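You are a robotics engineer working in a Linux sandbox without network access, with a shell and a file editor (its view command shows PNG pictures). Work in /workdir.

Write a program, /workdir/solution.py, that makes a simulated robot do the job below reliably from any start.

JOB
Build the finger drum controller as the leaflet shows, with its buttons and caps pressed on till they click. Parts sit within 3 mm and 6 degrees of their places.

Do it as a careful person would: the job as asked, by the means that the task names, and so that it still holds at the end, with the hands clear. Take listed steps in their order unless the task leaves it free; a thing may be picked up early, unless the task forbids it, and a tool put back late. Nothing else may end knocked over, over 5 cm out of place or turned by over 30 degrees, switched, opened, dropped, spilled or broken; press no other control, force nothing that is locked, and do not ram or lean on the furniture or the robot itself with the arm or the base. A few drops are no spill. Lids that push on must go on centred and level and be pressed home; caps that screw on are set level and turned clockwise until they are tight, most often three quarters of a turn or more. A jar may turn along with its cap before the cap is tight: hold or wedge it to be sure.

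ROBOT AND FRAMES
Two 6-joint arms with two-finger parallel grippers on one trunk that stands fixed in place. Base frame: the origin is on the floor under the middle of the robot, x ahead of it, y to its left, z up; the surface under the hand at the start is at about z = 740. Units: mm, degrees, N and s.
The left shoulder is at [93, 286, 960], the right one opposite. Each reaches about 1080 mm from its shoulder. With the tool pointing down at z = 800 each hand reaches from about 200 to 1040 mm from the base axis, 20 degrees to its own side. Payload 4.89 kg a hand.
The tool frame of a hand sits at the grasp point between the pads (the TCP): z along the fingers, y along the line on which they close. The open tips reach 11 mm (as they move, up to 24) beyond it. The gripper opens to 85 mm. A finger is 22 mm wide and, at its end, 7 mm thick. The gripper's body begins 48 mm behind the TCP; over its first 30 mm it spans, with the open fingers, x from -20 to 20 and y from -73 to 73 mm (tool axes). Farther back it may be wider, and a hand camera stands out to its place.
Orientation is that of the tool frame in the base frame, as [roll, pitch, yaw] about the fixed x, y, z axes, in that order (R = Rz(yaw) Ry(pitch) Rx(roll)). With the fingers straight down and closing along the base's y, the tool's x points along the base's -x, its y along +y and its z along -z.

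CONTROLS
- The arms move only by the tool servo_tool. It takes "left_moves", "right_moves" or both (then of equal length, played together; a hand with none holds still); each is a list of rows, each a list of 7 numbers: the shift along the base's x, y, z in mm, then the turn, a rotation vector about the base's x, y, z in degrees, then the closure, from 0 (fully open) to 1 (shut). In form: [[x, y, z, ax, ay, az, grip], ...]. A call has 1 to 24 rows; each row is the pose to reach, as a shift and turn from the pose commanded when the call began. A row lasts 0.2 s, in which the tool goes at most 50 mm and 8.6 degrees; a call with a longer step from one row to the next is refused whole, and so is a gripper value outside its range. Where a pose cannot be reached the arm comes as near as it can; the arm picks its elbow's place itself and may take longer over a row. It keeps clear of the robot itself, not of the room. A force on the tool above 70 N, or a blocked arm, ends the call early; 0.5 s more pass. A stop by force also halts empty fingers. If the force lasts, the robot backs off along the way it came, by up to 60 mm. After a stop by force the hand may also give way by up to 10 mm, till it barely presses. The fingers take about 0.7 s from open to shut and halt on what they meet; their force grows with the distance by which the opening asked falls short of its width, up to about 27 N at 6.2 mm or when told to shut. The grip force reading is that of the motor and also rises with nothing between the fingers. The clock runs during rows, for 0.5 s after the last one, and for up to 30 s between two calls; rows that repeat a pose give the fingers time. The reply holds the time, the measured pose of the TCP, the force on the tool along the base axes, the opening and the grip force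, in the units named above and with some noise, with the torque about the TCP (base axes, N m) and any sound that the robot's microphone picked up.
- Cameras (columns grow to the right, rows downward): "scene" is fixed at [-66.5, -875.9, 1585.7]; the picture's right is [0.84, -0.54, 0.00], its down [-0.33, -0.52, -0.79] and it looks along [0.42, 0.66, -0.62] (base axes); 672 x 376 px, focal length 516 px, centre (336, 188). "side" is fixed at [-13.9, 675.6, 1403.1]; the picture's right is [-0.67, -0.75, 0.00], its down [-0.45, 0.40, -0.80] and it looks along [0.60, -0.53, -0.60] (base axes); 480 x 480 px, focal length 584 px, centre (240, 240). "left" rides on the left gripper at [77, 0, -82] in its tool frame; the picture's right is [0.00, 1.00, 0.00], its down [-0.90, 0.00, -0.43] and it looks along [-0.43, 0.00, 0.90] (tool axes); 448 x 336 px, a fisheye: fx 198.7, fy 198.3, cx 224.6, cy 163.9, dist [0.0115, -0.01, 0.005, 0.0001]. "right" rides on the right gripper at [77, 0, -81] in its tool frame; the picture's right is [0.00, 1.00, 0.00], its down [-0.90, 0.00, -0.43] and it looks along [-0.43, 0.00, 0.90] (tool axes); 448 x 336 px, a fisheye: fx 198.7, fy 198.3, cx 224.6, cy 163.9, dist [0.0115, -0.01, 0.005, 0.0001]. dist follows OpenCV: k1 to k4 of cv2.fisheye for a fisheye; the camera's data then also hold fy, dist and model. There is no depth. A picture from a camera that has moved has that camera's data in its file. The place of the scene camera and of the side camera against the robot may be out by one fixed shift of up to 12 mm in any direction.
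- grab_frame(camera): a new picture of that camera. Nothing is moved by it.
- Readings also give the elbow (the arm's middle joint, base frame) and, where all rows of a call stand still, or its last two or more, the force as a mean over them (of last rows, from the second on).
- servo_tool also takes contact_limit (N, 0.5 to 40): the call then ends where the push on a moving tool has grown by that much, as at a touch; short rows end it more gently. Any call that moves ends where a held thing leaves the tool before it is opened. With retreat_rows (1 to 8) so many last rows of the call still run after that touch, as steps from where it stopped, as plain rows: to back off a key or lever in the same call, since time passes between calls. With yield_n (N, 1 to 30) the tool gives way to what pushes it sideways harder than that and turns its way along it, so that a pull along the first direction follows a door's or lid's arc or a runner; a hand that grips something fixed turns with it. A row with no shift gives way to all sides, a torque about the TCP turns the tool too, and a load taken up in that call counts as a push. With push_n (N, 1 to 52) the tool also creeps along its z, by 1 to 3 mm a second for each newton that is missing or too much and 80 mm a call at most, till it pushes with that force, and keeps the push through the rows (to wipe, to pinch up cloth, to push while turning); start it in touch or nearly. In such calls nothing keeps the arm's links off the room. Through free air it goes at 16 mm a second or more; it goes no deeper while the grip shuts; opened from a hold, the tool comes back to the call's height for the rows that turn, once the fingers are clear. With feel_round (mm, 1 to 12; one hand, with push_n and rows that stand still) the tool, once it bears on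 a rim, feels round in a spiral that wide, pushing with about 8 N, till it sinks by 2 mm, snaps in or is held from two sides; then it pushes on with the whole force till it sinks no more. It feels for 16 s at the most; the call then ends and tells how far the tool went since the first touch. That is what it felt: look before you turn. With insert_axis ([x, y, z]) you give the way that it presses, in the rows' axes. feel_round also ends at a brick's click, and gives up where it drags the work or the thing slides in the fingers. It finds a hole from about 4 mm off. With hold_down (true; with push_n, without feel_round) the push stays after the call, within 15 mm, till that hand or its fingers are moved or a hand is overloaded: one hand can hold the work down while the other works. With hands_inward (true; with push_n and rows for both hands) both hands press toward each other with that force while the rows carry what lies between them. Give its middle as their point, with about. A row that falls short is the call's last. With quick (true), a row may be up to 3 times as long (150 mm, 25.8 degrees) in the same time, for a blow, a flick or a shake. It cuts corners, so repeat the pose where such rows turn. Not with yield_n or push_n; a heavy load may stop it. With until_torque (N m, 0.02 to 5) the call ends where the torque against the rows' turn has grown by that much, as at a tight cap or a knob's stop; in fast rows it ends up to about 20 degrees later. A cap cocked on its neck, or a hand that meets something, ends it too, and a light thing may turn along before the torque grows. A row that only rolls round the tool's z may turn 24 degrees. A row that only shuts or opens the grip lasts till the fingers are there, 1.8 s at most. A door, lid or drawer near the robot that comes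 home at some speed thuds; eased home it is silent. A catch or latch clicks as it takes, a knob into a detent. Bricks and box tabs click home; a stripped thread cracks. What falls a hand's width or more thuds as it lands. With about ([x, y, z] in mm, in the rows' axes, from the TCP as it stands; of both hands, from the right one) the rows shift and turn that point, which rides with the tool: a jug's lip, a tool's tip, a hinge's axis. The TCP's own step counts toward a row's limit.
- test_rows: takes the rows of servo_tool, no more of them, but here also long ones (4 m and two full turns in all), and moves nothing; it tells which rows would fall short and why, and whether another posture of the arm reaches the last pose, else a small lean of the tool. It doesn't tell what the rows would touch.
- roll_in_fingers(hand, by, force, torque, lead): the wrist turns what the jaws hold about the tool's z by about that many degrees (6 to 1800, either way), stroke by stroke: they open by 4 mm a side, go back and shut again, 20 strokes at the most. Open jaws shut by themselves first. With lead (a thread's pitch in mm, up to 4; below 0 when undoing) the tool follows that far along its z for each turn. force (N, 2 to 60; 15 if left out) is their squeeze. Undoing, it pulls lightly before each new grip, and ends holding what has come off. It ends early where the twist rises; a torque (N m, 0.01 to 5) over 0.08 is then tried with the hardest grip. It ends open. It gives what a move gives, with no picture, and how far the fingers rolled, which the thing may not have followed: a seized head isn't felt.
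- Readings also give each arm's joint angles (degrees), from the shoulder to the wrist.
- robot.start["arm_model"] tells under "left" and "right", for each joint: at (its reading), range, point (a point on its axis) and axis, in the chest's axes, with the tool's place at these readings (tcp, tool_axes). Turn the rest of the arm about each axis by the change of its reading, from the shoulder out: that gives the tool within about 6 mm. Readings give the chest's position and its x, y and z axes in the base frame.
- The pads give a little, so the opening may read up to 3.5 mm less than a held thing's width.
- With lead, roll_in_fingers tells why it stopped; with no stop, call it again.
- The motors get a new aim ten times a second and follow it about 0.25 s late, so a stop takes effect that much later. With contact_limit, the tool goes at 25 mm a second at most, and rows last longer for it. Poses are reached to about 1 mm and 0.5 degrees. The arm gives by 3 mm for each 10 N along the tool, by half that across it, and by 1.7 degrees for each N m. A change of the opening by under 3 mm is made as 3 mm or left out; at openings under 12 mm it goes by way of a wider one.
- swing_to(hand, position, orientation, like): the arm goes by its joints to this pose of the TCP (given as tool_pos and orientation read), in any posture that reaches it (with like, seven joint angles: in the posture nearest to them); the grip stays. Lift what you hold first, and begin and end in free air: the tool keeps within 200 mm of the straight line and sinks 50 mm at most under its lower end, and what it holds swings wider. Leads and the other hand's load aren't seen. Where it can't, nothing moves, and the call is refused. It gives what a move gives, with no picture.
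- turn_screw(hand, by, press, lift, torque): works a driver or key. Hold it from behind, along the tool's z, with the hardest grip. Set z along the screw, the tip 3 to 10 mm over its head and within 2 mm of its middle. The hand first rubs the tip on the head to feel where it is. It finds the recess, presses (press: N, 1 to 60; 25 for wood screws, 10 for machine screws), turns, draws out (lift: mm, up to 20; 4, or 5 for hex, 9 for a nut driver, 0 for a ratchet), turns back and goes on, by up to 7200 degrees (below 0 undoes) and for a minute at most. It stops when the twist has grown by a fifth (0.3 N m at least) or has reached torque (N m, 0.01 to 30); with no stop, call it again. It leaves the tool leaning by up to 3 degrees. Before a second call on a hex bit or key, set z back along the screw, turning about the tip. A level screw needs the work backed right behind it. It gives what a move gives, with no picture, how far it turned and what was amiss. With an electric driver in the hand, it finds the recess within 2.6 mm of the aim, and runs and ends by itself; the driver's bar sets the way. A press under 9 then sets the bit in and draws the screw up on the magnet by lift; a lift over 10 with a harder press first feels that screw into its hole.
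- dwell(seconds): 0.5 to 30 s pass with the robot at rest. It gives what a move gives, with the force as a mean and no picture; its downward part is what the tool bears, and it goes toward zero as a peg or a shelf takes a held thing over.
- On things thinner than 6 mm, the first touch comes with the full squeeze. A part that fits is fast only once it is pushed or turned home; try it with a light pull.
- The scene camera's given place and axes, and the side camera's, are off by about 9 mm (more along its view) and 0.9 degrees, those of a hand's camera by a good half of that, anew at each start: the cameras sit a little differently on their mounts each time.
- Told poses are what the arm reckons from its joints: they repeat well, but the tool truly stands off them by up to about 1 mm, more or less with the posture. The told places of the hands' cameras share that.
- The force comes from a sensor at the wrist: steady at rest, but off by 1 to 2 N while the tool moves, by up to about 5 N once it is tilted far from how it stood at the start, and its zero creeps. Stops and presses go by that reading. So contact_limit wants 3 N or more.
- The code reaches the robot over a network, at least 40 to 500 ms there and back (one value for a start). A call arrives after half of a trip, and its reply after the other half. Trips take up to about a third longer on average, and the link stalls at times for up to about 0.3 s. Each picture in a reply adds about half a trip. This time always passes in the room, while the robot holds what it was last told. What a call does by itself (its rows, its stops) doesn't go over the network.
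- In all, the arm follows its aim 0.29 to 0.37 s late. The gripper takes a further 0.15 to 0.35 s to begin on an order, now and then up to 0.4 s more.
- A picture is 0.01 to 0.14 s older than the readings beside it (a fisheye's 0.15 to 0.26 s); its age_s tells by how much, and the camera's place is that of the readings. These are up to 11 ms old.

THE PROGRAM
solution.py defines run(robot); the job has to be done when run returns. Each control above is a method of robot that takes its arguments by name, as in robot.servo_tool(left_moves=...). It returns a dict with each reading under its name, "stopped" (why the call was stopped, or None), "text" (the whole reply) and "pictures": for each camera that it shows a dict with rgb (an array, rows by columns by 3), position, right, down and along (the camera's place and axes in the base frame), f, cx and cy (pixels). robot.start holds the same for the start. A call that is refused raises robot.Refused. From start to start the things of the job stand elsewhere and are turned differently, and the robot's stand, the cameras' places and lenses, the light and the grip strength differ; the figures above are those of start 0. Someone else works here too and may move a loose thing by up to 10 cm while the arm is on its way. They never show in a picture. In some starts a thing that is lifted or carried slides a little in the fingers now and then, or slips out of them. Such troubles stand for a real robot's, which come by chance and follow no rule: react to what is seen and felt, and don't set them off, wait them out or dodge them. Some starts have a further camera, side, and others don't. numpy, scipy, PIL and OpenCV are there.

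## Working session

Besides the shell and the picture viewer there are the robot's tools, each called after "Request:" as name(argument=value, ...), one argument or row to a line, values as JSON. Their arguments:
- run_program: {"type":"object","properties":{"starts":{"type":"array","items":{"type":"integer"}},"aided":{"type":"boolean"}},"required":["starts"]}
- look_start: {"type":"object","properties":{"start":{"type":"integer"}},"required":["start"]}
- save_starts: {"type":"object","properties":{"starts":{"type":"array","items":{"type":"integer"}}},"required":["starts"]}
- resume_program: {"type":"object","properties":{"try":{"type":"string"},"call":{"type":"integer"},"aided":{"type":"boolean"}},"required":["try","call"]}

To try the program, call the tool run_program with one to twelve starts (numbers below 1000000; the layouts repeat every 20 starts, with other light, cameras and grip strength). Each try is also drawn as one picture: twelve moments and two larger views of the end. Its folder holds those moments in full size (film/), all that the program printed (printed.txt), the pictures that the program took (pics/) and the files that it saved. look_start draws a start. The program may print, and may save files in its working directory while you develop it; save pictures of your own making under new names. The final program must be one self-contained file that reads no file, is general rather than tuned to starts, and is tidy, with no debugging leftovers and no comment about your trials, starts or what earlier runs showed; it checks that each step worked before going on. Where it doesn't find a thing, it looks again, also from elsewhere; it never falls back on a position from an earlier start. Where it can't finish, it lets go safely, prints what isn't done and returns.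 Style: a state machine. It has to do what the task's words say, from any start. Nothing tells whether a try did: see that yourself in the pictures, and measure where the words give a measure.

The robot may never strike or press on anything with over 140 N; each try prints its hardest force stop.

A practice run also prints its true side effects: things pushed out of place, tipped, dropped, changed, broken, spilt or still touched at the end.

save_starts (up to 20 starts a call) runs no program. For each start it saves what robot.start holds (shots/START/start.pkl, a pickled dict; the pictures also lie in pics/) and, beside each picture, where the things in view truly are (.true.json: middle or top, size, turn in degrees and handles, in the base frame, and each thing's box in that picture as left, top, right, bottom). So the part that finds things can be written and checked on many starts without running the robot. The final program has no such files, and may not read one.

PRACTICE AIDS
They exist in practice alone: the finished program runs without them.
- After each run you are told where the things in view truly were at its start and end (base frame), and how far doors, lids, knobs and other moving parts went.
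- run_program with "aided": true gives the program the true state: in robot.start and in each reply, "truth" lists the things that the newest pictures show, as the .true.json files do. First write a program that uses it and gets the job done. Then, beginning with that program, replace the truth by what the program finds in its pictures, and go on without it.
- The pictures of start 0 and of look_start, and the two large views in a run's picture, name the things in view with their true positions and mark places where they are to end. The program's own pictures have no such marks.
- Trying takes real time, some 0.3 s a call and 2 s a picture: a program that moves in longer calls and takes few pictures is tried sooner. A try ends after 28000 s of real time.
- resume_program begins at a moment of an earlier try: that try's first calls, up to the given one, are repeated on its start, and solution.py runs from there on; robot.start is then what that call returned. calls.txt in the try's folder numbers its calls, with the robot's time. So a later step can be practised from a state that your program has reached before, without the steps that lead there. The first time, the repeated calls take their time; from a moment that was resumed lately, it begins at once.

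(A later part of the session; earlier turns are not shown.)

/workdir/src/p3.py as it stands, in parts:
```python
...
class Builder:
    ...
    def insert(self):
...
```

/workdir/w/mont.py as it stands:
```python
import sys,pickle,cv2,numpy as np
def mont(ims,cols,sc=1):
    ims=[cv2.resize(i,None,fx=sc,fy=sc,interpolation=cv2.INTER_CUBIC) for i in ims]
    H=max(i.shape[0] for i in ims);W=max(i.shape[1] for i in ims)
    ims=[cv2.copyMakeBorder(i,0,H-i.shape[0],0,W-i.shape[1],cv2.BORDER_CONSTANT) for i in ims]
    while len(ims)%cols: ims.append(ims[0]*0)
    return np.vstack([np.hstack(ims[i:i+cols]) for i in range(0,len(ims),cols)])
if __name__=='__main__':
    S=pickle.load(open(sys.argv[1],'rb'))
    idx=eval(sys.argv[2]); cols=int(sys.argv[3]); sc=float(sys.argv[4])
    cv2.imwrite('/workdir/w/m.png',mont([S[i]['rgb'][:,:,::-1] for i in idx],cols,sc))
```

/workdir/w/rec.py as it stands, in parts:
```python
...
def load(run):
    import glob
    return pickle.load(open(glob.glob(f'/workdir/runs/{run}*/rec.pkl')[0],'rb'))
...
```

```bash
cd /workdir; sed -n 400,800p src/p3.py; cat src/dev.py
```

```text
            if tilt_of(pose.R) < 1.5:
                self.laid_out[model] = pose
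        grasp = self.sheet_grasp(arm, model)
        if grasp is None:
            raise Fault(f"the {model.name} is out of this arm's reach")
        arm.travel((pose @ grasp.pose).shifted(45 * UP), bench.relief(), grasp.opening)
        pose, agreeing = fit_edges(model.edges, [arm.picture()], pose, (5, 5, 0.5, 0.3, 0.3, 2), (4, 2, 2))
        log("before grasp", pose.p, pose.yaw, agreeing)
        if agreeing < 0.5:
            raise Fault(f"the {model.name} has been moved")
        arm.move((pose @ grasp.pose).shifted(20 * UP))
        self.close_on(model, grasp._replace(pose=pose @ grasp.pose), pose)
        return State.SEAT_SHEET

    def seated(self, model, pose):
        off = self.sheet_home(model).inverse() @ pose
        log("seated?", off.p, rotvec(off.R))
        return norm(off.p[:2]) < 2.5 and abs(off.p[2]) < 1.5 and tilt_of(off.R) < 1 and abs(off.yaw) < 2

    def sheet_in_hand(self):
        """From one picture, renews the held part's pose in the fingers and, close to it, the case's."""
        arm, load = self.arm, self.arm.load
        self.check_hold()
        view = arm.picture()
        expected = view.tool @ load.pose
        pose, agreeing = fit_edges(load.model.edges, [view], expected, reaches=(4, 2, 2))
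        if agreeing < 0.65:
            pivot = arm.tool([0, 0, tip_reach(0) - 6])
            turns = [rot(*arm.tool.R[:, 1] * angle) for angle in (0, -5, 5, -12, 12)]
            guesses = [Pose(pivot + R @ (expected.p - pivot) - UP * sunk, R @ expected.R) for R in turns for sunk in (0, 5)]
            pose, agreeing = max((fit_edges(load.model.edges, [view], guess, reaches=(12, 6, 3, 2, 2))
                                  for guess in guesses), key=lambda fit: fit[1])
        log("in hand", pose.p - expected.p, rotvec(pose.R @ expected.R.T), agreeing)
        if agreeing < 0.45:
            raise Fault(f"the {load.model.name} is not seen in the hand")
        load.pose = view.tool.inverse() @ pose
        if self.bench.covers(CASE, pose.p, -60) and pose.p[2] < self.bench.large[CASE].p[2] + 4:
            view = view.without(pose(outline_of(load.model) + 3 * UP))
            case, agreeing = fit_edges(CASE.edges, [view], self.bench.large[CASE], FLAT_SPREAD, (4, 2, 2))
            log("   case", case.p - self.bench.large[CASE].p, case.yaw - self.bench.large[CASE].yaw, agreeing)
            if agreeing > 0.6:
                self.bench.place(CASE, case)
        return pose

    def seat_sheet(self):
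        arm, model = self.arm, self.step.model
        above = SHEETS[model].entry + 12

        def tool_at(height):
            return self.sheet_home(model).shifted(height * UP) @ arm.load.pose.inverse()

        self.sheet_in_hand()
        arm.travel(tool_at(above), self.bench.relief())
        for _ in range(4):
            self.sheet_in_hand()
            arm.move(tool_at(above - 6))
            if not arm.lower(tool_at(11).p[2], rate=2):
                self.sheet_in_hand()
                arm.move(tool_at(9))
                arm.lower(tool_at(-2).p[2])
            pose = self.sheet_in_hand()
            if not self.seated(model, pose):
                arm.feel_in(2, 8)
                pose = self.sheet_in_hand()
            if self.seated(model, pose):
                self.let_go(self.grasp.opening)
                self.bench.large[model] = pose
                return State.CHECK_SHEET
            arm.rise(tool_at(above).p[2] - arm.aim.p[2])
        raise Fault(f"the {model.name} does not go in")

    def check_sheet(self):
        model = self.step.model
        views = self.look_down_on(CASE)
        self.measure_case(views)
        if not self.seated(model, self.measure_sheet(model, views)):
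            raise Fault(f"the {model.name} does not lie flat in its place")
        home, pose = self.sheet_home(model), self.bench.large[model]
        self.bench.large[model] = level(*pose.p[:2], (home.p[2] + pose.p[2]) / 2, pose.yaw)
        self.todo.pop(0)
        return State.NEXT_STEP

    # -------- buttons and caps

    def part_home(self, step, yaw=0):
        return self.bench.large[PANEL] @ level(*step.place, step.model.fit.home, yaw)

    def choose_part(self):
        """The part to go on with: one that has strayed onto the panel, else the one that is easiest to take."""
        bench, model = self.bench, self.step.model
        parts = [part for part in bench.loose if part.model is model]
        if not parts:
            raise Fault(f"no {model.name} is in sight")
        if self.part in parts:
            return self.part
        return min(parts, key=lambda part: 3 * tilt_of(part.pose.R) + norm(part.pose.p - self.part_home(self.step).p)
                   + 700 * self.setbacks_at(part) - 1000 * bench.covers(CASE, part.pose.p, 0))

    def inspect(self):
        """Takes a close look at a part for this step and decides what to do with it."""
        bench, model, home = self.bench, self.step.model, self.part_home(self.step)
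        self.part = self.choose_part()
        where = self.part.pose.p
        arm = self.use(self.nearest_arms(0.75 * where + 0.25 * home.p)[0])
        views = self.look_round(where, 165, (30, -60) if self.doubt % 2 else (45, -45), 5)
        bench.scan(views, where, 60, renew=60)
        near = [part for part in bench.loose if part.model is model and norm((part.pose.p - where)[:2]) < 35]
        if not near:
            self.lost_at = where
            raise Fault(f"the {model.name} is no longer where it was")
        part = self.part = min(near, key=lambda part: norm(part.pose.p - where))
        if not part.upright or model is FADER_CAP or self.doubt:
            views += self.look_round(part.pose.p, 165, (-135, 135), 12)
            part.pose = bench.recognise(model, views, part.pose.p).pose
        matcher = Matcher(model, views, part.pose.p, 7, 0.6)
        resting = matcher.polish(matcher.match(part.pose.R, part.pose.p[2]), [(0, 0, 6, 0)])
        askew = matcher.polish(resting, [(0, 0, 0, 3), (10, 0, 0, 0), (0, 10, 0, 0), (0, 0, 6, 0)], (1, 1, 0.4))
        change = askew.pose @ resting.pose.inverse()
        leaning = askew.score > 1.12 * resting.score and (
            tilt_of(change.R) > 12 or abs(askew.pose.p[2] - resting.pose.p[2]) > 3)
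        part.pose = askew.pose if leaning else resting.pose
        log("inspect", model.name, part.pose.p, tilt_of(part.pose.R), part.pose.yaw, resting.quality, askew.quality,
            tilt_of(change.R), leaning)
        off = home.inverse() @ part.pose
        turned = model is FADER_CAP and abs(wrap(2 * off.yaw)) > 30
        if norm(off.p[:2]) > 4 or off.p[2] > 5 or tilt_of(off.R) > 12 or turned:
            return State.TAKE_PART if part.upright else State.TURN_OVER
        # It has come to its place by itself and needs only the press.
        poses = [Pose(home.p + 60 * UP, down(heading(home.p - arm.base), lean)) for lean in (0, 10, 20)]
        arm.travel(max(poses, key=lambda pose: min(arm.slack(pose), 5)), bench.relief(), 0)
        bench.loose.remove(part)
        return State.PRESS

    def take(self, grasp):
        """Takes the chosen part, after a last look from just above it."""
        arm, part = self.arm, self.part
        clear = part.points[:, 2].max() + 12 - grasp.pose(hand_points(grasp.opening))[:, 2].min()
        arm.travel(grasp.pose.shifted(clear * UP), self.bench.relief(), grasp.opening)
        match = Matcher(part.model, [arm.picture()], part.pose.p, 7, 0.5).match(part.pose.R, part.pose.p[2])
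        shift = match.pose.p - part.pose.p
        log("take", grasp.width, grasp.opening, grasp.cost, shift, match.quality)
        if match.quality < 0.8 * part.model.least_quality or norm(shift) > 4:
            raise Fault(f"the {part.model.name} has been moved")
        grasp = grasp._replace(pose=grasp.pose.shifted(shift))
        arm.move(grasp.pose.shifted((clear - 6) * UP))
        self.close_on(part.model, grasp, match.pose)

    def take_part(self):
        part, relief = self.part, self.bench.relief(self.part)
        yaws = (0, 180) if part.model is FADER_CAP else range(0, 360, 15)
        sunk = part.model.fit.entry - part.model.fit.home - 7
        for arm in sorted((self.left, self.right), key=lambda arm: arm is not self.arm):
            options = []
            for lean in (0, 8, 16, 24):
                for grasp in sorted(grasps(arm, part, relief, [lean]), key=lambda grasp: grasp.cost)[:4]:
                    hold = part.pose.inverse() @ grasp.pose
                    for place in (self.part_home(self.step, yaw) for yaw in yaws):
                        tool = place @ hold
                        if (arm.slack(tool.shifted(35 * UP)) > 0
                                and arm.clearance(tool.shifted(sunk * UP), relief, grasp.width + 10) > 1):
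                            off_line = abs(tool.R[:, 1] @ self.bench.large[PANEL].R[:, 1])
                            cost = grasp.cost + lean + 10 * off_line + strain(arm, tool.shifted(35 * UP))
                            options.append((cost, grasp, place))
            if options:
                _, grasp, place = min(options, key=lambda option: option[0])
                self.place = wrap(place.yaw - self.bench.large[PANEL].yaw)
                self.use(arm)
                self.take(grasp)
                return State.INSERT
        return State.TURN_OVER

    def free_spots(self, relief):
        """Level places with room round them; those in front of the case come first."""
        bench = self.bench
        spots = bench.board(np.vstack([box(range(-340, 341, 20), range(-115, 101, 20), [0]),
                                       box(range(-340, 341, 20), range(-270, -209, 20), [-BOARD_HEIGHT])]))
        ring = np.vstack([drum(0, 0, radius, 0) for radius in range(0, 49, 8)])
        spots = spots[relief.at(spots[:, None] + ring).max(1) < spots[:, 2] + 1]
        return spots[np.argsort(norm(spots - bench.large[CASE].p + [150, 0, 0], axis=1))][::3]

    def set_down_pose(self, arm, held, opening, lean, relief):
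        """The tool's pose for setting a held part down on a free spot with the hand at this lean, or None."""
        spots, options = self.free_spots(relief), []
        for yaw in range(-165, 180, 30):
            R = down(yaw, lean)
            top = R @ held.pose.R[:, 2]
            foot = np.r_[(R @ held.pose.p)[:2], (held.points @ R[2]).min()]
            for rank, spot in enumerate(spots):
                pose = Pose(spot - foot, R)
                again = pads_at(spot + 60 * UP, down(heading(-top), 28), 0, 0) if abs(top[2]) < 0.7 else pose
                if (min(arm.slack(pose), arm.slack(pose.shifted(70 * UP)), arm.slack(again) - 15) > 5
                        and arm.clearance(pose, relief, opening) > 1.2
                        and arm.clearance(pose.shifted(UP), relief, opening + 16) > 1.2):
                    options.append((rank / 4 + strain(arm, pose) + strain(arm, again), pose))
                    break
        return min(options, key=lambda option: option[0], default=(0, None))[1]

    def set_down(self, pose):
        arm = self.arm
        arm.travel(pose.shifted(45 * UP), self.bench.relief())
        self.check_hold()
        arm.move(pose.shifted(14 * UP))
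        arm.lower(pose.p[2] - 1.5, rate=1.2)
        self.part = Part(arm.load.model, arm.tool @ arm.load.pose)
        self.let_go(self.grasp.width + 12, 60)
        self.bench.loose.append(self.part)

    def turn_over(self):
        """Sets a part down elsewhere, turned towards upright by as much as one grasp allows."""
        self.turns[len(self.todo)] += 1
        if self.turns[len(self.todo)] > self.TURNS_PER_STEP:
            return State.GIVE_UP
        part, relief = self.part, self.bench.relief(self.part)
        options = []
        for arm in (self.left, self.right):
            for grasp in grasps(arm, part, relief, (28, 15, 0, -15), turning=True):
                rank, lean = righting(part, grasp.pose.R)
                options.append((100 * rank + grasp.cost + abs(lean) / 3 + 25 * (arm is not self.arm), arm, grasp, lean))
        tried = Counter()
        for cost, arm, grasp, lean in sorted(options, key=lambda option: option[0]):
            tried[arm, round(lean)] += 1
            held = Part(part.model, grasp.pose.inverse() @ part.pose)
            if tried[arm, round(lean)] < 3 and (pose := self.set_down_pose(arm, held, grasp.width, lean, relief)):
                log("turn over", arm.side, cost, lean_of(grasp.pose.R), lean, pose.p, heading(-pose.R[:, 0]))
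                self.use(arm)
                self.take(grasp)
                self.set_down(pose)
                return State.NEXT_STEP
        raise Fault(f"no way to take the {part.model.name}")

    def align(self):
        """From one picture, renews the panel's pose and that of the part in the fingers."""
        arm, load, bench = self.arm, self.arm.load, self.bench
        self.check_hold()
        view = arm.picture()
        expected, known = view.tool @ load.pose, bench.large[PANEL]
        match = Matcher(load.model, [view], expected.p, 8, 0.5).match(expected.R, expected.p[2])
        panel, agreeing = fit_edges(bench.edges(PANEL), [view.without(expected(load.model.points))], known,
                                    (3, 3, 0.5, 0.02, 0.02, 0.7), (6, 3, 2, 2))
        slid = view.tool.R[:, 0] @ (match.pose.p - expected.p) * (match.quality > 0.15)
        log("align panel", panel.p - known.p, wrap(panel.yaw - known.yaw), agreeing,
            "part", view.tool.R.T @ (match.pose.p - expected.p), match.quality)
        if agreeing < 0.35:
            self.case_due = True
            raise Fault("the top panel is not where it was")
        if abs(slid) > 3.5:
            raise Fault(f"the {load.model.name} has slipped in the fingers")
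        bench.place(CASE, level(*panel.p[:2], known.p[2], panel.yaw) @ known.inverse() @ bench.large[CASE])
        load.pose = Pose(load.pose.p * [1, 0, 1] + [slid, 0, 0], load.pose.R)

    def insert(self):
        arm, fit = self.arm, self.step.model.fit
        entry = fit.entry - fit.home

        def tool_at(height):
            return self.part_home(self.step, self.place).shifted(height * UP) @ arm.load.pose.inverse()

        relief = self.bench.relief()
        arm.travel(tool_at(max(entry + 10, 22 + fit.top - fit.home + 8 * (entry > 12))), relief)
        arm.clicks = 0
        for _ in range(3):
            arm.move(tool_at(entry + 8))
            self.align()
            deepest = next((height for height in np.arange(-1, entry - 6, 0.5)
                            if arm.clearance(tool_at(height), relief, self.grasp.width + 10) > 1.2), entry - 6)
            arm.move(tool_at(entry + 3.5))
            touched = arm.lower(tool_at(deepest).p[2])
            self.check_hold()
            log("lowered", arm.tool.p[2] - tool_at(0).p[2], deepest, entry)
            if arm.tool.p[2] > tool_at(entry - 5).p[2]:
                arm.feel_in(4, 10)
                log("felt", arm.tool.p[2] - tool_at(0).p[2], arm.tool.p - tool_at(0).p)
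            elif touched:
                arm.lower(arm.aim.p[2] - 6, limit=13)
                log("pushed", arm.tool.p[2] - tool_at(0).p[2])
            if arm.clicks or arm.tool.p[2] < tool_at(entry - 5).p[2]:
                self.let_go(self.grasp.width + 8, fit.top + 14)
                return State.PRESS
            arm.rise(8)
        self.case_due = True
        raise Fault(f"the {self.step.model.name} does not go onto its place")

    def press(self):
        """Presses a part that sits in its place till it clicks."""
        arm, part = self.arm, Part(self.step.model, self.part_home(self.step))
        home = Pose(part.pose([0, 0, part.model.fit.top]) - tip_of(arm.aim.R), arm.aim.R)
        arm.grip(0)
        arm.move(home.shifted(9 * UP))
        for force in (12, 22, 30):
            arm.lower(home.p[2] - 14, limit=force)
            proud = arm.tool.p[2] - home.p[2]
            log("pressed", force, proud, arm.clicks)
            arm.move(home.shifted(max(proud + 4, 5) * UP))
            if arm.clicks and proud < 1.5 or abs(proud) > 5:
                break
        arm.rise(25)
        clicked, arm.clicks = arm.clicks, 0
        if abs(proud) > 3 or not clicked and not self.in_place(part, self.look_round(part.pose.p, 165, (45, -45), 5)):
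            self.lost_at = part.pose.p
            raise Fault(f"the {part.model.name} is not home")
        self.bench.mounted.append(part)
        self.todo.pop(0)
        self.part = None
        return State.NEXT_STEP

    @staticmethod
    def in_place(part, views):
        match = Matcher(part.model, views, part.pose.p, 6, 0.7).match(part.pose.R, part.pose.p[2])
        log("check", part.model.name, match.pose.p - part.pose.p, match.quality)
        return match.quality > 0.7 * part.model.least_quality and norm(match.pose.p - part.pose.p) < 3

    # -------- the end, and trouble

    def check_all(self):
        bench = self.bench
        self.use(self.nearest_arms(bench.large[CASE].p)[0])
        views = self.look_round(bench.large[CASE].p, 200, (-60, 0, 60), -15)
        self.measure_case(views)
        amiss = [part for part in bench.mounted if not self.in_place(part, views)]
        if not amiss:
            return State.FINISH
        self.todo = [step for step in STEPS for part in amiss
                     if step.model is part.model and norm(self.part_home(step).p - part.pose.p) < 5]
        bench.mounted = [part for part in bench.mounted if part not in amiss]
        self.lost_at = amiss[0].pose.p
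        raise Fault(f"the {amiss[0].model.name} is not seen in its place")

    def recover(self):
        """Frees the hand without dropping anything, and goes on from what is seen."""
        arm, bench = self.arm, self.bench
        if self.part and not arm.load:
            self.setbacks.append(self.part.pose.p)
        self.part = None
        arm.grip(85 * (1 - arm.closure))
        if arm.load and arm.opening > 5:
            self.put_back()
            return State.NEXT_STEP
        if arm.load:
            fallen, arm.load = Part(arm.load.model, arm.tool @ arm.load.pose), None
            where = np.r_[fallen.pose.p[:2], bench.board_z + 25]
            if fallen.model in SHEETS:
                bench.large[fallen.model] = level(*where, fallen.pose.yaw)
            else:
                self.lost_at = where
        elif arm.closure == 1 and arm.opening > 5:
            arm.grip(min(arm.opening + 10, 85))
        self.search_due = bool(bench.board and self.todo and self.step.model in self.missing())
        arm.rise(max(bench.board_z + 115 - arm.aim.p[2], 2))
        return State.NEXT_STEP

    def put_back(self):
        arm, model = self.arm, self.arm.load.model
        arm.rise(max(self.bench.board_z + 105 - arm.aim.p[2], 2))
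        self.grasp = self.grasp._replace(width=arm.opening)
        relief = self.bench.relief()
        if model in SHEETS:
            pose = self.laid_out[model] @ arm.load.pose.inverse()
            arm.travel(pose.shifted(45 * UP), relief)
            arm.lower(pose.p[2] - 2, rate=2)
            self.let_go(arm.opening + 16)
            self.bench.large[model] = self.laid_out[model]
            return
        pose = self.set_down_pose(arm, arm.load, arm.opening, lean_of(arm.aim.R), relief)
        if pose is None:
            raise Fault(f"no room to set the {model.name} down")
        self.set_down(pose)

    def give_up(self):
        if self.arm.load:
            try:
                self.put_back()
            except (Fault, self.robot.Refused):
                self.arm.lower(self.arm.aim.p[2] - 130, rate=2)
                self.let_go(self.arm.opening + 12, 90)
        return State.FINISH

    def finish(self):
        for arm in (self.arm, self.left, self.right):
            self.park(arm)
        return State.END


def run(robot):
    Builder(robot).run()


# ---- development only
import pickle, time, random
np.set_printoptions(suppress=True, linewidth=200, precision=2)
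_REC = []
_DROP_SHEET, _DROP_PART = 0.4, 0.22
def log(*a):
    print(" ", *[("%.2f" % x if isinstance(x, (float, np.floating)) else x) for x in a], file=_LOG, flush=True)
class _Rec:
    def __init__(s, r):
        s.r = r; s.start = r.start; s.Refused = r.Refused; s.n = 0; s.state = None; s.done = set()
        s.rng = random.Random(int(r.start['pictures']['left']['rgb'].sum()))
    def raw(s, name, **kw):
        s.n += 1
        r = getattr(s.r, name)(**kw); _REC.append((name, kw, r))
        ex = [l[:160] for l in r['text'].split('\n') if not l.startswith(('left_', 'right_', 'chest', 't:', 'stops so', 'left joints', 'right joints')) and name != 'grab_frame']
        if ex:
            h = 'left' if 'left_moves' in kw else 'right'
            log('   #%d' % s.n, r[h + '_tool_pos'], r[h + '_wrist_force'], r[h + '_opening'], *['TOUCH' if 'changed by as much' in l else l for l in ex])
        return r
    def __getattr__(s, name):
        def f(**kw):
            b = s.b; key = b.arm.side + '_moves'
            if b.arm.load and list(kw) == [key] and len(kw[key]) > 6 and s.state in ('INSERT', 'SEAT_SHEET') and len(b.todo) not in s.done:
                s.done.add(len(b.todo)); rows = kw[key]
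                if s.rng.random() < (_DROP_SHEET if s.state == 'SEAT_SHEET' else _DROP_PART):
                    k = max(s.rng.randrange(len(rows) - 2), s.rng.randrange(len(rows) - 2)); g = 1 - (b.grasp.width + 8) / 85
                    rows = rows[:k] + [r[:6] + [g] for r in rows[k:k + 3]]
                    log('   INJECTED DROP at row', k, 'of', len(kw[key]))
                    s.raw(name, **{key: rows})
                    r = s.raw(name, **{key: [[0, 0, 0, 0, 0, 0, g], [0, 0, 10, 0, 0, 0, g], [0, 0, 20, 0, 0, 0, 1], [0, 0, 20, 0, 0, 0, 1], [0, 0, 20, 0, 0, 0, 1], [0, 0, 20, 0, 0, 0, 1]]})
                    _REC[-1] = (name, _REC[-1][1], dict(r, stopped='injected drop')); _REC[-2] = ('skip', *_REC[-2][1:])
                    return _REC[-1][2]
            return s.raw(name, **kw)
        return f
def run(robot):
    global _LOG
    _LOG = open('log.txt', 'w')
    rec = _Rec(robot); b = rec.b = Builder(rec); t0 = time.process_time()
    for st in State:
        def wrapf(f, nm):
            def g():
                rec.state = nm
                if nm != 'NEXT_STEP': log('== %s #%d cpu %.0f' % (nm, rec.n, time.process_time() - t0))
                if nm in ('INSPECT', 'TURN_OVER', 'TAKE_PART', 'TAKE_SHEET', 'SEARCH'): _STATES[rec.n] = _dump(b)
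                try: return f()
                except Exception as e: log('!!!!', repr(e)); raise
            return g
        if st is not State.END: setattr(b, st.name.lower(), wrapf(getattr(b, st.name.lower()), st.name))
    try: b.run()
    finally:
        pickle.dump((robot.start, _REC), open('rec.pkl', 'wb')); pickle.dump(_STATES, open('states.pkl', 'wb'))
_STATES = {}
def _dump(b):
    def P(p): return None if p is None else (p.p, p.R)
    bn = b.bench
    return dict(board_z=bn.board_z, board=P(bn.board), rails=P(bn.rails), large={m.name: P(p) for m, p in bn.large.items()},
      loose=[(p.model.name, P(p.pose)) for p in bn.loose], mounted=[(p.model.name, P(p.pose)) for p in bn.mounted],
      part=b.part and (b.part.model.name, P(b.part.pose)), todo=len(b.todo),
      arms={a.side: (P(a.aim), P(a.mount.place), a.mount.offset, a.mount.balance, {k: v for k, v in a.reading.items() if k != 'pictures'}, a.closure) for a in (b.left, b.right)}, arm=b.arm.side)
```

```bash
cd /workdir; for r in 40 49 50; do echo "=== $r"; cat runs/019_start$r/printed.txt | head -30; done; cat w/rec.py; cat w/replay.py
```

```text
=== 40
SEAT_SHEET: the right arm's move ended early: injected drop
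INSERT: the left arm's move ended early: injected drop
TURN_OVER: no way to take the yellow button
TURN_OVER: no way to take the yellow button
Not done: yellow button, blue button, blue button, red button, yellow button, encoder cap, encoder cap, encoder cap, encoder cap, fader cap
=== 49
INSERT: the left arm's move ended early: injected drop
TURN_OVER: the left arm's move ended early: stopped in row 9 (left hand): the held thing left the tool; the commanded pose is now the measured one
INSPECT: the encoder cap is no longer where it was
INSPECT: the encoder cap is no longer where it was
INSPECT: the encoder cap is no longer where it was
INSPECT: the encoder cap is no longer where it was
INSERT: the left arm's move ended early: injected drop
INSPECT: the encoder cap is no longer where it was
Not done: encoder cap, encoder cap, encoder cap, encoder cap, fader cap
=== 50
CALIBRATE: the pictures of the circuit board do not agree
SEAT_SHEET: the right arm's move ended early: injected drop
SEAT_SHEET: the left arm's move ended early: injected drop
INSERT: the left arm's move ended early: injected drop
INSPECT: the encoder cap is no longer where it was
INSPECT: the encoder cap is no longer where it was
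INSPECT: the encoder cap is no longer where it was
INSERT: the right arm's move ended early: injected drop
INSPECT: the encoder cap is no longer where it was
INSPECT: the encoder cap is no longer where it was
INSPECT: the encoder cap is no longer where it was
INSPECT: the encoder cap is no longer where it was
INSPECT: the encoder cap is no longer where it was
INSPECT: the encoder cap is no longer where it was
INSPECT: the encoder cap is no longer where it was
INSPECT: the encoder cap is no longer where it was
INSPECT: the encoder cap is no longer where it was
INSPECT: the encoder cap is no longer where it was
Not done: encoder cap, fader cap
import sys,pickle
sys.path.insert(0,'/workdir'); sys.path.insert(0,'/workdir/w')
from solution import *
from mont import mont
def load(run):
    import glob
    return pickle.load(open(glob.glob(f'/workdir/runs/{run}*/rec.pkl')[0],'rb'))
def show(R,a,b,name=None):
    for i in range(a,b+1):
        n,kw,r=R[i-1]
        if n=='grab_frame':
            print(i,'pic',kw['camera'],[(t['name'][:9],t['centre'],t['yaw'],t['tilt']) for t in r.get('truth',[]) if name and any(w in t['name'] for w in name.split(','))])
        else:
            h='left' if 'left_moves' in kw else 'right'; rows=kw[h+'_moves']
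            print(i,h[0],len(rows),np.round(rows[-1],1),*[f'{k[:4]}={v}' for k,v in kw.items() if 'moves' not in k],'->',r[h+'_tool_pos'],r[h+'_orientation'],'F',r[h+'_wrist_force'],r[h+'_opening'],'STOP' if r['stopped'] else '')
def pics(R,idx,cols=4,sc=1):
    cv2.imwrite('/workdir/w/m.png',mont([list(R[i-1][2]['pictures'].values())[0]['rgb'][:,:,::-1] for i in idx],cols,sc))
if __name__=='__main__':
    st,R=load(sys.argv[1]); a,b=int(sys.argv[2]),int(sys.argv[3]); show(R,a,b,sys.argv[4] if len(sys.argv)>4 else None)
    idx=[i for i in range(a,b+1) if R[i-1][0]=='grab_frame']
    if idx: pics(R,idx[:12],min(4,len(idx)))
def tool(r,h): return Pose(np.array(r[h+'_tool_pos'],float),Rotation.from_euler('xyz',r[h+'_orientation'],degrees=True).as_matrix())
def mount(st,h,off=None):
    m=Mount(tool(st,h).inverse()@camera_pose(st['pictures'][h]))
    if off is not None: m.offset=np.array(off,float)
    return m
def view(R,i,m):
    j=i-1
    while R[j][0]=='grab_frame': j-=1
    h=R[i-1][1]['camera']
    return View(R[i-1][2]['pictures'][h],m,R[j][2][h+'_opening'])
"""replay(run, n): the run's own program fed with its recorded replies, stopped before call n+1; gives module, builder, records"""
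import sys,pickle,glob,importlib.util,os
class Stop(BaseException): pass
def replay(run,n,src=None):
    d=glob.glob(f'/workdir/runs/{run}*')[0]
    spec=importlib.util.spec_from_file_location('sol',src or d+'/solution.py'); S=importlib.util.module_from_spec(spec); sys.modules['sol']=S; spec.loader.exec_module(S)
    S._LOG=open(os.devnull,'w')
    st,R=pickle.load(open(d+'/rec.pkl','rb'))
    class Rob:
        start=st; i=0
        class Refused(Exception): pass
        def __getattr__(s,name):
            def f(**kw):
                if s.i>=n: raise Stop()
                s.i+=1
                assert R[s.i-1][0]==name,(s.i,name)
                return R[s.i-1][2]
            return f
    b=S.Builder(Rob())
    try: b.run()
    except Stop: pass
    S._LOG=sys.stdout
    return S,b,R
def dump(S,b,path):
    names={id(m):m.name for m in [S.CASE,S.PANEL,S.CIRCUIT,S.BOARD]+S.SMALL_PARTS}
    def P(p): return None if p is None else (p.p,p.R)
    bn=b.bench
    pickle.dump(dict(board_z=bn.board_z,board=P(bn.board),rails=P(bn.rails),large={m.name:P(p) for m,p in bn.large.items()},
      loose=[(p.model.name,P(p.pose)) for p in bn.loose],mounted=[(p.model.name,P(p.pose)) for p in bn.mounted],
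      part=b.part and (b.part.model.name,P(b.part.pose)),todo=len(b.todo),start=b.robot.start,
      arms={a.side:(P(a.aim),P(a.mount.place),a.mount.offset,a.mount.balance,a.reading,a.closure) for a in (b.left,b.right)},arm=b.arm.side),open(path,'wb'))
def restore(S,path):
    if isinstance(path,tuple):
        dd=glob.glob(f'/workdir/runs/{path[0]}*')[0]; d=pickle.load(open(dd+'/states.pkl','rb'))[path[1]]; d['start']=pickle.load(open(dd+'/rec.pkl','rb'))[0]
    else: d=pickle.load(open(path,'rb'))
    M={m.name:m for m in [S.CASE,S.PANEL,S.CIRCUIT,S.BOARD]+S.SMALL_PARTS}
    class Rob:
        start=d['start']
        class Refused(Exception): pass
    b=S.Builder(Rob()); bn=b.bench; P=lambda p: p and S.Pose(*p); S._LOG=sys.stdout
    bn.board_z,bn.board,bn.rails=d['board_z'],P(d['board']),P(d['rails'])
    bn.large={M[k]:P(v) for k,v in d['large'].items()}
    bn.loose=[S.Part(M[k],P(v)) for k,v in d['loose']]; bn.mounted=[S.Part(M[k],P(v)) for k,v in d['mounted']]
    if d['part']:
        b.part=next((p for p in bn.loose if (p.pose.p==d['part'][1][0]).all()),S.Part(M[d['part'][0]],P(d['part'][1])))
    b.todo=b.todo[len(b.todo)-d['todo']:]
    for a in (b.left,b.right):
        aim,pl,a.mount.offset,a.mount.balance,a.reading,a.closure=d['arms'][a.side]; a.aim=P(aim); a.mount.place=P(pl)
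    b.arm=getattr(b,d['arm']); b.calibrated={b.left,b.right}
    return b
if __name__=='__main__':
    S,b,R=replay(sys.argv[1],int(sys.argv[2])); os.makedirs('/workdir/w/st',exist_ok=True); dump(S,b,f'/workdir/w/st/{sys.argv[1]}_{sys.argv[2]}.pkl')
```

```bash
cd /workdir; for r in 53 56 58; do echo "=== $r"; grep -n -E "found enc|!!!!|INJECTED|inspect enc|== SEARCH" runs/019_start$r/log.txt | cut -c1-170; done
```

```text
=== 53
21:     found encoder cap [ 475. -123.  748.] 0.00 0.51 3
22:     found encoder cap [480. -11. 748.] 0.00 0.55 3
23:     found encoder cap [ 480. -190.  748.] 0.00 0.54 3
24:     found encoder cap [640. -73. 757.] 0.00 0.42 3
25:  == SEARCH #50 cpu 58
43:  !!!! Fault('the circuit board has been moved')
53:     INJECTED DROP at row 9 of 12
54:  !!!! Fault("the right arm's move ended early: injected drop")
156:     INJECTED DROP at row 7 of 11
157:  !!!! Fault("the left arm's move ended early: injected drop")
159:  == SEARCH #242 cpu 103
161:     found encoder cap [688.  52. 775.] 180.00 0.28 3
162:     found encoder cap [688.  99. 775.] 180.00 0.34 3
163:     found encoder cap [806. 170. 776.] 90.00 0.25 2
177:     found encoder cap [685. 100. 775.] 180.00 0.22 2
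208:  !!!! Fault('the encoder cap is no longer where it was')
211:  !!!! Fault('the encoder cap is no longer where it was')
214:     found encoder cap [640. -73. 757.] 0.00 0.49 2
215:  inspect encoder cap [640.6  -73.4  756.95] 0.00 6.00 0.50 0.50 0.00 False
220:     INJECTED DROP at row 9 of 17
221:  !!!! Fault("the left arm's move ended early: injected drop")
223:  == SEARCH #350 cpu 155
224:     found encoder cap [806. 172. 776.] 90.00 0.20 2
225:     found encoder cap [671.  71. 790.] 90.00 0.35 2
234:     found encoder cap [672.  71. 790.] 90.00 0.32 2
235:  inspect encoder cap [671.36  71.07 790.2 ] 90.00 -39.00 0.38 0.38 4.00 False
242:     found encoder cap [597.  78. 758.] 90.00 0.27 2
243:  inspect encoder cap [596.98  77.89 757.95] 90.00 -75.00 0.30 0.31 10.00 False
249:     found encoder cap [484.  94. 748.] 0.00 0.56 2
250:  inspect encoder cap [483.57  94.35 747.95] 0.00 0.00 0.54 0.55 4.00 False
261:  !!!! Fault('the encoder cap is no longer where it was')
264:     found encoder cap [479. -10. 748.] 0.00 0.52 2
265:  inspect encoder cap [479.46 -10.49 747.95] 0.00 -7.50 0.51 0.51 0.00 False
279:     found encoder cap [ 475. -122.  748.] 0.00 0.52 2
280:  inspect encoder cap [ 474.71 -122.23  747.95] 0.00 -7.50 0.55 0.55 0.00 False
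292:     found encoder cap [ 479. -190.  748.] 0.00 0.52 2
293:  inspect encoder cap [ 478.82 -189.97  747.95] 0.00 10.50 0.55 0.55 0.00 False
319:  !!!! Fault("the right arm's move ended early: stopped in row 10 (right hand): the held thing left the tool; the commanded pose is now the measured one")
321:  == SEARCH #542 cpu 227
323:     found encoder cap [804.  -6. 775.] 0.00 0.22 2
324:     found encoder cap [786.  77. 798.] 90.00 0.20 1
=== 56
21:     found encoder cap [457. -74. 757.] 0.00 0.43 4
22:     found encoder cap [474.  34. 757.] 0.00 0.43 4
23:     found encoder cap [ 453. -159.  757.] 0.00 0.43 3
24:     found encoder cap [ 389. -151.  748.] 0.00 0.51 3
25:  == SEARCH #50 cpu 59
46:     INJECTED DROP at row 3 of 11
47:  !!!! Fault("the right arm's move ended early: injected drop")
76:     INJECTED DROP at row 3 of 11
77:  !!!! Fault("the left arm's move ended early: injected drop")
104:     INJECTED DROP at row 2 of 7
105:  !!!! Fault("the left arm's move ended early: injected drop")
107:  == SEARCH #153 cpu 100
109:     found encoder cap [642.  74. 775.] 180.00 0.32 2
110:     found encoder cap [597. 121. 775.] 180.00 0.29 3
111:     found encoder cap [643. 121. 775.] 180.00 0.29 3
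112:     found encoder cap [644. 167. 775.] 180.00 0.34 3
113:     found encoder cap [596.  72. 775.] 180.00 0.32 2
133:     found encoder cap [594. 122. 775.] 180.00 0.24 2
134:     found encoder cap [640. 168. 775.] 180.00 0.20 2
187:     INJECTED DROP at row 4 of 8
188:  !!!! Fault("the left arm's move ended early: injected drop")
190:  == SEARCH #267 cpu 158
192:     found encoder cap [596. 167. 775.] 180.00 0.34 3
193:     found encoder cap [713. 191. 776.] 90.00 0.21 3
212:     found encoder cap [594. 169. 775.] 180.00 0.26 2
258:     INJECTED DROP at row 3 of 7
259:  !!!! Fault("the left arm's move ended early: injected drop")
261:  == SEARCH #379 cpu 216
279:     found encoder cap [592.  73. 775.] 180.00 0.21 2
302:  !!!! Fault('the encoder cap is no longer where it was')
305:  !!!! Fault('the encoder cap is no longer where it was')
308:  !!!! Fault('the encoder cap is no longer where it was')
311:     found encoder cap [473.  34. 757.] 0.00 0.51 2
312:  inspect encoder cap [473.32  34.02 757.1 ] 0.00 -6.00 0.48 0.48 0.00 False
326:     found encoder cap [456. -73. 757.] 0.00 0.50 2
327:  inspect encoder cap [455.94 -72.68 757.1 ] 0.00 -4.50 0.52 0.52 0.00 False
341:     found encoder cap [ 453. -159.  757.] 0.00 0.48 2
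342:  inspect encoder cap [ 452.53 -158.74  757.1 ] 0.00 7.50 0.50 0.52 4.00 False
356:     found encoder cap [ 389. -150.  748.] 0.00 0.50 2
357:  inspect encoder cap [ 388.62 -150.44  748.1 ] 0.00 0.00 0.53 0.54 4.00 False
362:     INJECTED DROP at row 6 of 14
363:  !!!! Fault("the right arm's move ended early: injected drop")
365:  == SEARCH #542 cpu 287
366:     found encoder cap [566. -53. 757.] 0.00 0.48 3
367:     found encoder cap [706.   4. 798.] 90.00 0.17 1
373:  !!!! Fault('the encoder cap is no longer where it was')
376:     found encoder cap [565. -52. 757.] 0.00 0.45 2
377:  inspect encoder cap [565.35 -52.46 757.1 ] 0.00 1.50 0.45 0.45 0.00 False
=== 58
21:     found encoder cap [526. -21. 748.] 0.00 0.45 4
22:     found encoder cap [ 521. -179.  748.] 0.00 0.44 4
23:     found encoder cap [ 679. -386.  749.] 90.00 0.28 2
24:     found encoder cap [695. -27. 757.] 0.00 0.33 2
25:  == SEARCH #50 cpu 58
97:     INJECTED DROP at row 6 of 12
98:  !!!! Fault("the left arm's move ended early: injected drop")
100:  == SEARCH #145 cpu 73
102:     found encoder cap [750.   0. 775.] 180.00 0.30 3
103:     found encoder cap [797.   0. 775.] 180.00 0.27 3
104:     found encoder cap [798.  46. 775.] 180.00 0.31 3
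105:     found encoder cap [751.  48. 775.] 180.00 0.38 3
106:     found encoder cap [751.  95. 775.] 180.00 0.34 3
107:     found encoder cap [869. 118. 776.] 90.00 0.26 2
127:     found encoder cap [747.  49. 775.] 180.00 0.23 2
128:     found encoder cap [748.  95. 775.] 180.00 0.23 2
188:  !!!! Fault('the encoder cap is no longer where it was')
191:  !!!! Fault('the encoder cap is no longer where it was')
194:  !!!! Fault('the encoder cap is no longer where it was')
197:  !!!! Fault('the encoder cap is no longer where it was')
200:     found encoder cap [695. -27. 757.] 0.00 0.47 2
201:  inspect encoder cap [694.95 -27.16 757.3 ] 0.00 0.00 0.47 0.48 4.00 False
213:     found encoder cap [526. -21. 748.] 0.00 0.49 2
214:  inspect encoder cap [525.96 -21.37 748.3 ] 0.00 -1.50 0.51 0.54 4.00 False
228:     found encoder cap [ 521. -179.  748.] 0.00 0.49 2
229:  inspect encoder cap [ 520.61 -178.86  748.3 ] 0.00 0.00 0.51 0.57 4.00 False
243:     found encoder cap [ 679. -386.  749.] 90.00 0.37 2
244:  inspect encoder cap [ 679.06 -386.34  749.3 ] 90.00 13.50 0.43 0.45 18.44 False
251:     found encoder cap [658.  24. 758.] 90.00 0.22 2
252:  inspect encoder cap [658.88  24.33 758.3 ] 90.00 -106.50 0.22 0.27 6.00 False
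259:     found encoder cap [524. -15. 748.] 0.00 0.49 2
260:  inspect encoder cap [523.77 -15.19 748.3 ] 0.00 -7.50 0.50 0.56 4.00 False
```

```bash
cd /workdir; for r in 49 50; do echo "=== $r"; grep -n -E "found enc|!!!!|INJECTED|inspect enc|== SEARCH" runs/019_start$r/log.txt | cut -c1-150; done; tail -40 runs/019_start40/log.txt | cut -c1-170
```

```text
=== 49
22:     found encoder cap [533. 120. 757.] 0.00 0.43 4
23:     found encoder cap [466.  17. 748.] 0.00 0.40 4
24:     found encoder cap [ 550. -240.  749.] 90.00 0.44 2
25:     found encoder cap [543. -97. 757.] 0.00 0.38 2
26:  == SEARCH #52 cpu 64
106:     INJECTED DROP at row 10 of 14
107:  !!!! Fault("the left arm's move ended early: injected drop")
109:  == SEARCH #152 cpu 77
111:     found encoder cap [647. 145. 774.] 180.00 0.24 3
112:     found encoder cap [695. 144. 774.] 180.00 0.25 3
113:     found encoder cap [694. 191. 774.] 180.00 0.29 3
114:     found encoder cap [646. 240. 774.] 180.00 0.24 3
115:     found encoder cap [763. 264. 775.] 90.00 0.19 2
134:     found encoder cap [645. 146. 774.] 180.00 0.20 2
135:     found encoder cap [691. 192. 774.] 180.00 0.21 2
136:     found encoder cap [645. 238. 774.] 180.00 0.21 2
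159:  !!!! Fault("the left arm's move ended early: stopped in row 9 (left hand): the held thing left the tool; the commanded pose is now the measured 
161:  == SEARCH #218 cpu 130
251:  !!!! Fault('the encoder cap is no longer where it was')
254:  !!!! Fault('the encoder cap is no longer where it was')
257:  !!!! Fault('the encoder cap is no longer where it was')
260:  !!!! Fault('the encoder cap is no longer where it was')
263:     found encoder cap [534. 120. 757.] 0.00 0.58 2
264:  inspect encoder cap [534.39 119.73 756.8 ] 0.00 6.00 0.56 0.56 0.00 False
269:     INJECTED DROP at row 8 of 17
270:  !!!! Fault("the left arm's move ended early: injected drop")
272:  == SEARCH #403 cpu 184
273:     found encoder cap [764. 264. 775.] 90.00 0.28 2
281:  !!!! Fault('the encoder cap is no longer where it was')
=== 50
7:  !!!! Fault('the pictures of the circuit board do not agree')
27:     found encoder cap [399.  79. 748.] 0.00 0.50 4
28:     found encoder cap [412. -87. 748.] 0.00 0.49 4
29:     found encoder cap [ 379. -192.  748.] 0.00 0.59 3
30:     found encoder cap [ 457. -158.  757.] 0.00 0.45 2
31:  == SEARCH #64 cpu 68
52:     INJECTED DROP at row 3 of 11
53:  !!!! Fault("the right arm's move ended early: injected drop")
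82:     INJECTED DROP at row 4 of 11
83:  !!!! Fault("the left arm's move ended early: injected drop")
110:     INJECTED DROP at row 7 of 14
111:  !!!! Fault("the left arm's move ended early: injected drop")
113:  == SEARCH #167 cpu 108
115:     found encoder cap [581. 105. 798.] 180.00 0.43 1
116:     found encoder cap [635. 102. 775.] 180.00 0.24 2
117:     found encoder cap [636. 145. 775.] 0.00 0.21 3
118:     found encoder cap [587. 147. 775.] 180.00 0.29 3
119:     found encoder cap [634.  55. 775.] 180.00 0.26 2
120:     found encoder cap [581.  64. 798.] 180.00 0.39 1
249:  !!!! Fault('the encoder cap is no longer where it was')
252:  !!!! Fault('the encoder cap is no longer where it was')
255:  !!!! Fault('the encoder cap is no longer where it was')
258:     found encoder cap [399.  79. 748.] 0.00 0.52 2
259:  inspect encoder cap [399.15  79.01 748.  ] 0.00 -1.50 0.52 0.52 0.00 False
273:     found encoder cap [413. -86. 748.] 0.00 0.58 2
274:  inspect encoder cap [412.83 -86.25 748.  ] 0.00 0.00 0.65 0.65 4.00 False
285:     found encoder cap [ 457. -158.  757.] 0.00 0.51 2
286:  inspect encoder cap [ 457.22 -157.67  757.  ] 0.00 6.00 0.52 0.54 0.00 False
291:     INJECTED DROP at row 9 of 13
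292:  !!!! Fault("the right arm's move ended early: injected drop")
294:  == SEARCH #496 cpu 205
295:     found encoder cap [705. 172. 776.] 90.00 0.17 2
296:     found encoder cap [572. 171. 776.] 90.00 0.18 1
303:  !!!! Fault('the encoder cap is no longer where it was')
306:  !!!! Fault('the encoder cap is no longer where it was')
308:  == SEARCH #516 cpu 256
309:     found encoder cap [696. 176. 799.] 90.00 0.17 1
315:  !!!! Fault('the encoder cap is no longer where it was')
317:  == SEARCH #530 cpu 276
318:     found encoder cap [705. 172. 776.] 90.00 0.19 3
319:     found encoder cap [571. 172. 776.] 90.00 0.19 2
326:  !!!! Fault('the encoder cap is no longer where it was')
328:  == SEARCH #549 cpu 322
329:     found encoder cap [730. 456. 758.] 90.00 0.17 1
330:     found encoder cap [763. 297. 749.] 90.00 0.27 1
338:     found encoder cap [ 379. -192.  748.] 0.00 0.55 2
339:  inspect encoder cap [ 379.3 -192.3  748. ] 0.00 10.50 0.56 0.59 0.00 False
353:  !!!! Fault('the encoder cap is no longer where it was')
356:  !!!! Fault('the encoder cap is no longer where it was')
358:  == SEARCH #621 cpu 392
359:     found encoder cap [571. 172. 776.] 90.00 0.20 2
360:     found encoder cap [705. -21. 776.] 90.00 0.18 2
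367:  !!!! Fault('the encoder cap is no longer where it was')
369:  == SEARCH #688 cpu 497
370:     found encoder cap [686.  16. 791.] 90.00 0.18 3
377:  !!!! Fault('the encoder cap is no longer where it was')
379:  == SEARCH #702 cpu 540
385:  !!!! Fault('the encoder cap is no longer where it was')
387:  == SEARCH #769 cpu 683
388:     found encoder cap [706. 169. 776.] 90.00 0.17 3
389:     found encoder cap [764. 297. 749.] 90.00 0.26 1
396:  !!!! Fault('the encoder cap is no longer where it was')
     found yellow button [496.  77. 762.] 0.00 0.70 2
  inspect yellow button [496.35  76.78 762.46] 0.00 3.00 0.65 0.65 0.00 False
  == TAKE_PART #317 cpu 282
  == TURN_OVER #317 cpu 285
  turn over left 0.27 -0.00 -0.00 [495.86  76.55 785.97] -15.00
  take 29 43 0.27 [-0.31  0.17  0.  ] 0.76
  hold [ 0.53  0.31 23.64] 28.70
  == INSPECT #328 cpu 288
     found yellow button [496.  77. 762.] 0.00 0.70 2
  inspect yellow button [496.25  76.86 762.46] 0.00 -3.00 0.65 0.65 0.00 False
  == TAKE_PART #337 cpu 292
  == TURN_OVER #337 cpu 295
  turn over left 0.27 -0.00 -0.00 [495.86  76.55 785.97] -15.00
  take 29 43 0.27 [-0.22  0.3   0.  ] 0.77
  hold [ 0.33  0.19 23.24] 28.70
     #346 [495.6, 76.0, 785.4] [0.0, -0.5, 1.4] 28.70 TOUCH
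  == INSPECT #348 cpu 298
     found yellow button [496.  76. 762.] 0.00 0.70 2
  inspect yellow button [495.89  76.33 762.46] 0.00 19.50 0.64 0.64 0.00 False
  == TAKE_PART #357 cpu 301
  == TURN_OVER #357 cpu 304
  turn over left 0.28 -0.00 -0.00 [495.86  76.55 785.97] -15.00
  take 29 43 0.28 [-0.06  0.11  0.  ] 0.77
  hold [ 0.57  0.12 23.14] 28.70
  == INSPECT #368 cpu 307
     found yellow button [495.  77. 762.] 0.00 0.70 2
  inspect yellow button [495.65  76.59 762.46] 0.00 0.00 0.65 0.65 0.00 False
  == TAKE_PART #377 cpu 310
  == TURN_OVER #377 cpu 313
  turn over left 0.28 -0.00 -0.00 [495.86  76.55 785.97] -15.00
  take 29 43 0.28 [-0.03 -0.05  0.  ] 0.76
  hold [ 0.11  0.71 24.04] 28.70
     #386 [496.1, 76.4, 786.4] [-0.3, -0.2, 1.8] 28.70 TOUCH
  == INSPECT #388 cpu 316
     found yellow button [496.  77. 762.] 0.00 0.69 2
  inspect yellow button [496.32  76.66 762.46] 0.00 1.50 0.63 0.66 4.00 False
  == TAKE_PART #397 cpu 320
  == TURN_OVER #397 cpu 323
  == GIVE_UP #397 cpu 323
  == FINISH #397 cpu 323
```

```bash
cd /workdir; grep -n -A32 "INJECTED" runs/019_start40/log.txt | sed -n 34,80p | cut -c1-170; ls runs/019_start40 runs/019_start40/film
```

```text
--
112:     INJECTED DROP at row 10 of 13
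113-  !!!! Fault("the left arm's move ended early: injected drop")
114-  == RECOVER #176 cpu 104
115-  == SEARCH #178 cpu 104
116-     found yellow button [636.  94. 791.] 0.00 0.31 3
117-     found encoder cap [635.  54. 776.] 180.00 0.27 3
118-     found encoder cap [589.  55. 776.] 180.00 0.28 3
119-     found encoder cap [589. 101. 776.] 180.00 0.32 3
120-     found encoder cap [590. 149. 776.] 180.00 0.27 3
121-  search 
122-   red button [343. 383. 753.] 0 
123-   yellow button [480. 445. 762.] 0 
124-   blue button [440. 284. 762.] 0 
125-   blue button [484. 188. 762.] 0 
126-   fader cap [ 495. -330.  747.] 90 
127-   encoder cap [499. -38. 757.] 0 
128-   encoder cap [446.  19. 757.] 0 
129-   encoder cap [ 486. -186.  757.] 0 
130-   encoder cap [ 602. -332.  748.] 0 
131-   yellow button [636.  94. 791.] 0 
132-   encoder cap [635.  54. 776.] 180 
133-   encoder cap [589.  55. 776.] 180 
134-   encoder cap [589. 101. 776.] 180 
135-   encoder cap [590. 149. 776.] 180
136-  == INSPECT #185 cpu 128
137-     found yellow button [635.  93. 791.] 0.00 0.30 2
138-     found encoder cap [634.  55. 776.] 180.00 0.21 2
139-     found encoder cap [588. 100. 776.] 180.00 0.27 2
140-  inspect yellow button [637.01  97.68 787.06] 25.97 -0.57 0.17 0.61 25.97 True
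141-  == TURN_OVER #195 cpu 138
142-  !!!! Fault('no way to take the yellow button')
143-  == RECOVER #195 cpu 139
144-  == INSPECT #197 cpu 139
runs/019_start40:
calls.txt
film
film.png
log.txt
pics
printed.txt
rec.pkl
solution.py
states.pkl

runs/019_start40/film:
00_0s.png
01_31s.png
02_68s.png
03_95s.png
04_168s.png
05_224s.png
06_325s.png
07_412s.png
08_599s.png
09_778s.png
10_1035s.png
11_1143s.png
```

```bash
cd /workdir; python3 w/rec.py 019_start40 186 195 yellow | grep pic | cut -c1-250; cat w/mont.py; python3 - <<'E'
import sys; sys.path.insert(0,'w')
from rec import *
st,R=load('019_start40')
idx=[i for i in range(186,196) if R[i-1][0]=='grab_frame']
ims=[list(R[i-1][2]['pictures'].values())[0]['rgb'][90:250,140:310,::-1] for i in idx]
cv2.imwrite('w/m.png',np.hstack([cv2.resize(i,None,fx=2.2,fy=2.2,interpolation=cv2.INTER_CUBIC) for i in ims]))
E
```

```text
188 pic left [('yellow ar', [481.0, 445.0, 762.0], -136.0, 0), ('yellow ar', [637.0, 97.0, 788.0], -139.0, 30)]
190 pic left [('yellow ar', [481.0, 445.0, 762.0], -136.0, 0), ('yellow ar', [637.0, 97.0, 788.0], -139.0, 30)]
192 pic left [('yellow ar', [481.0, 445.0, 762.0], -136.0, 0), ('yellow ar', [637.0, 97.0, 788.0], -139.0, 30)]
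195 pic left [('yellow ar', [481.0, 445.0, 762.0], -136.0, 0), ('yellow ar', [637.0, 97.0, 788.0], -139.0, 30)]
import sys,pickle,cv2,numpy as np
def mont(ims,cols,sc=1):
    ims=[cv2.resize(i,None,fx=sc,fy=sc,interpolation=cv2.INTER_CUBIC) for i in ims]
    H=max(i.shape[0] for i in ims);W=max(i.shape[1] for i in ims)
    ims=[cv2.copyMakeBorder(i,0,H-i.shape[0],0,W-i.shape[1],cv2.BORDER_CONSTANT) for i in ims]
    while len(ims)%cols: ims.append(ims[0]*0)
    return np.vstack([np.hstack(ims[i:i+cols]) for i in range(0,len(ims),cols)])
if __name__=='__main__':
    S=pickle.load(open(sys.argv[1],'rb'))
    idx=eval(sys.argv[2]); cols=int(sys.argv[3]); sc=float(sys.argv[4])
    cv2.imwrite('/workdir/w/m.png',mont([S[i]['rgb'][:,:,::-1] for i in idx],cols,sc))
```

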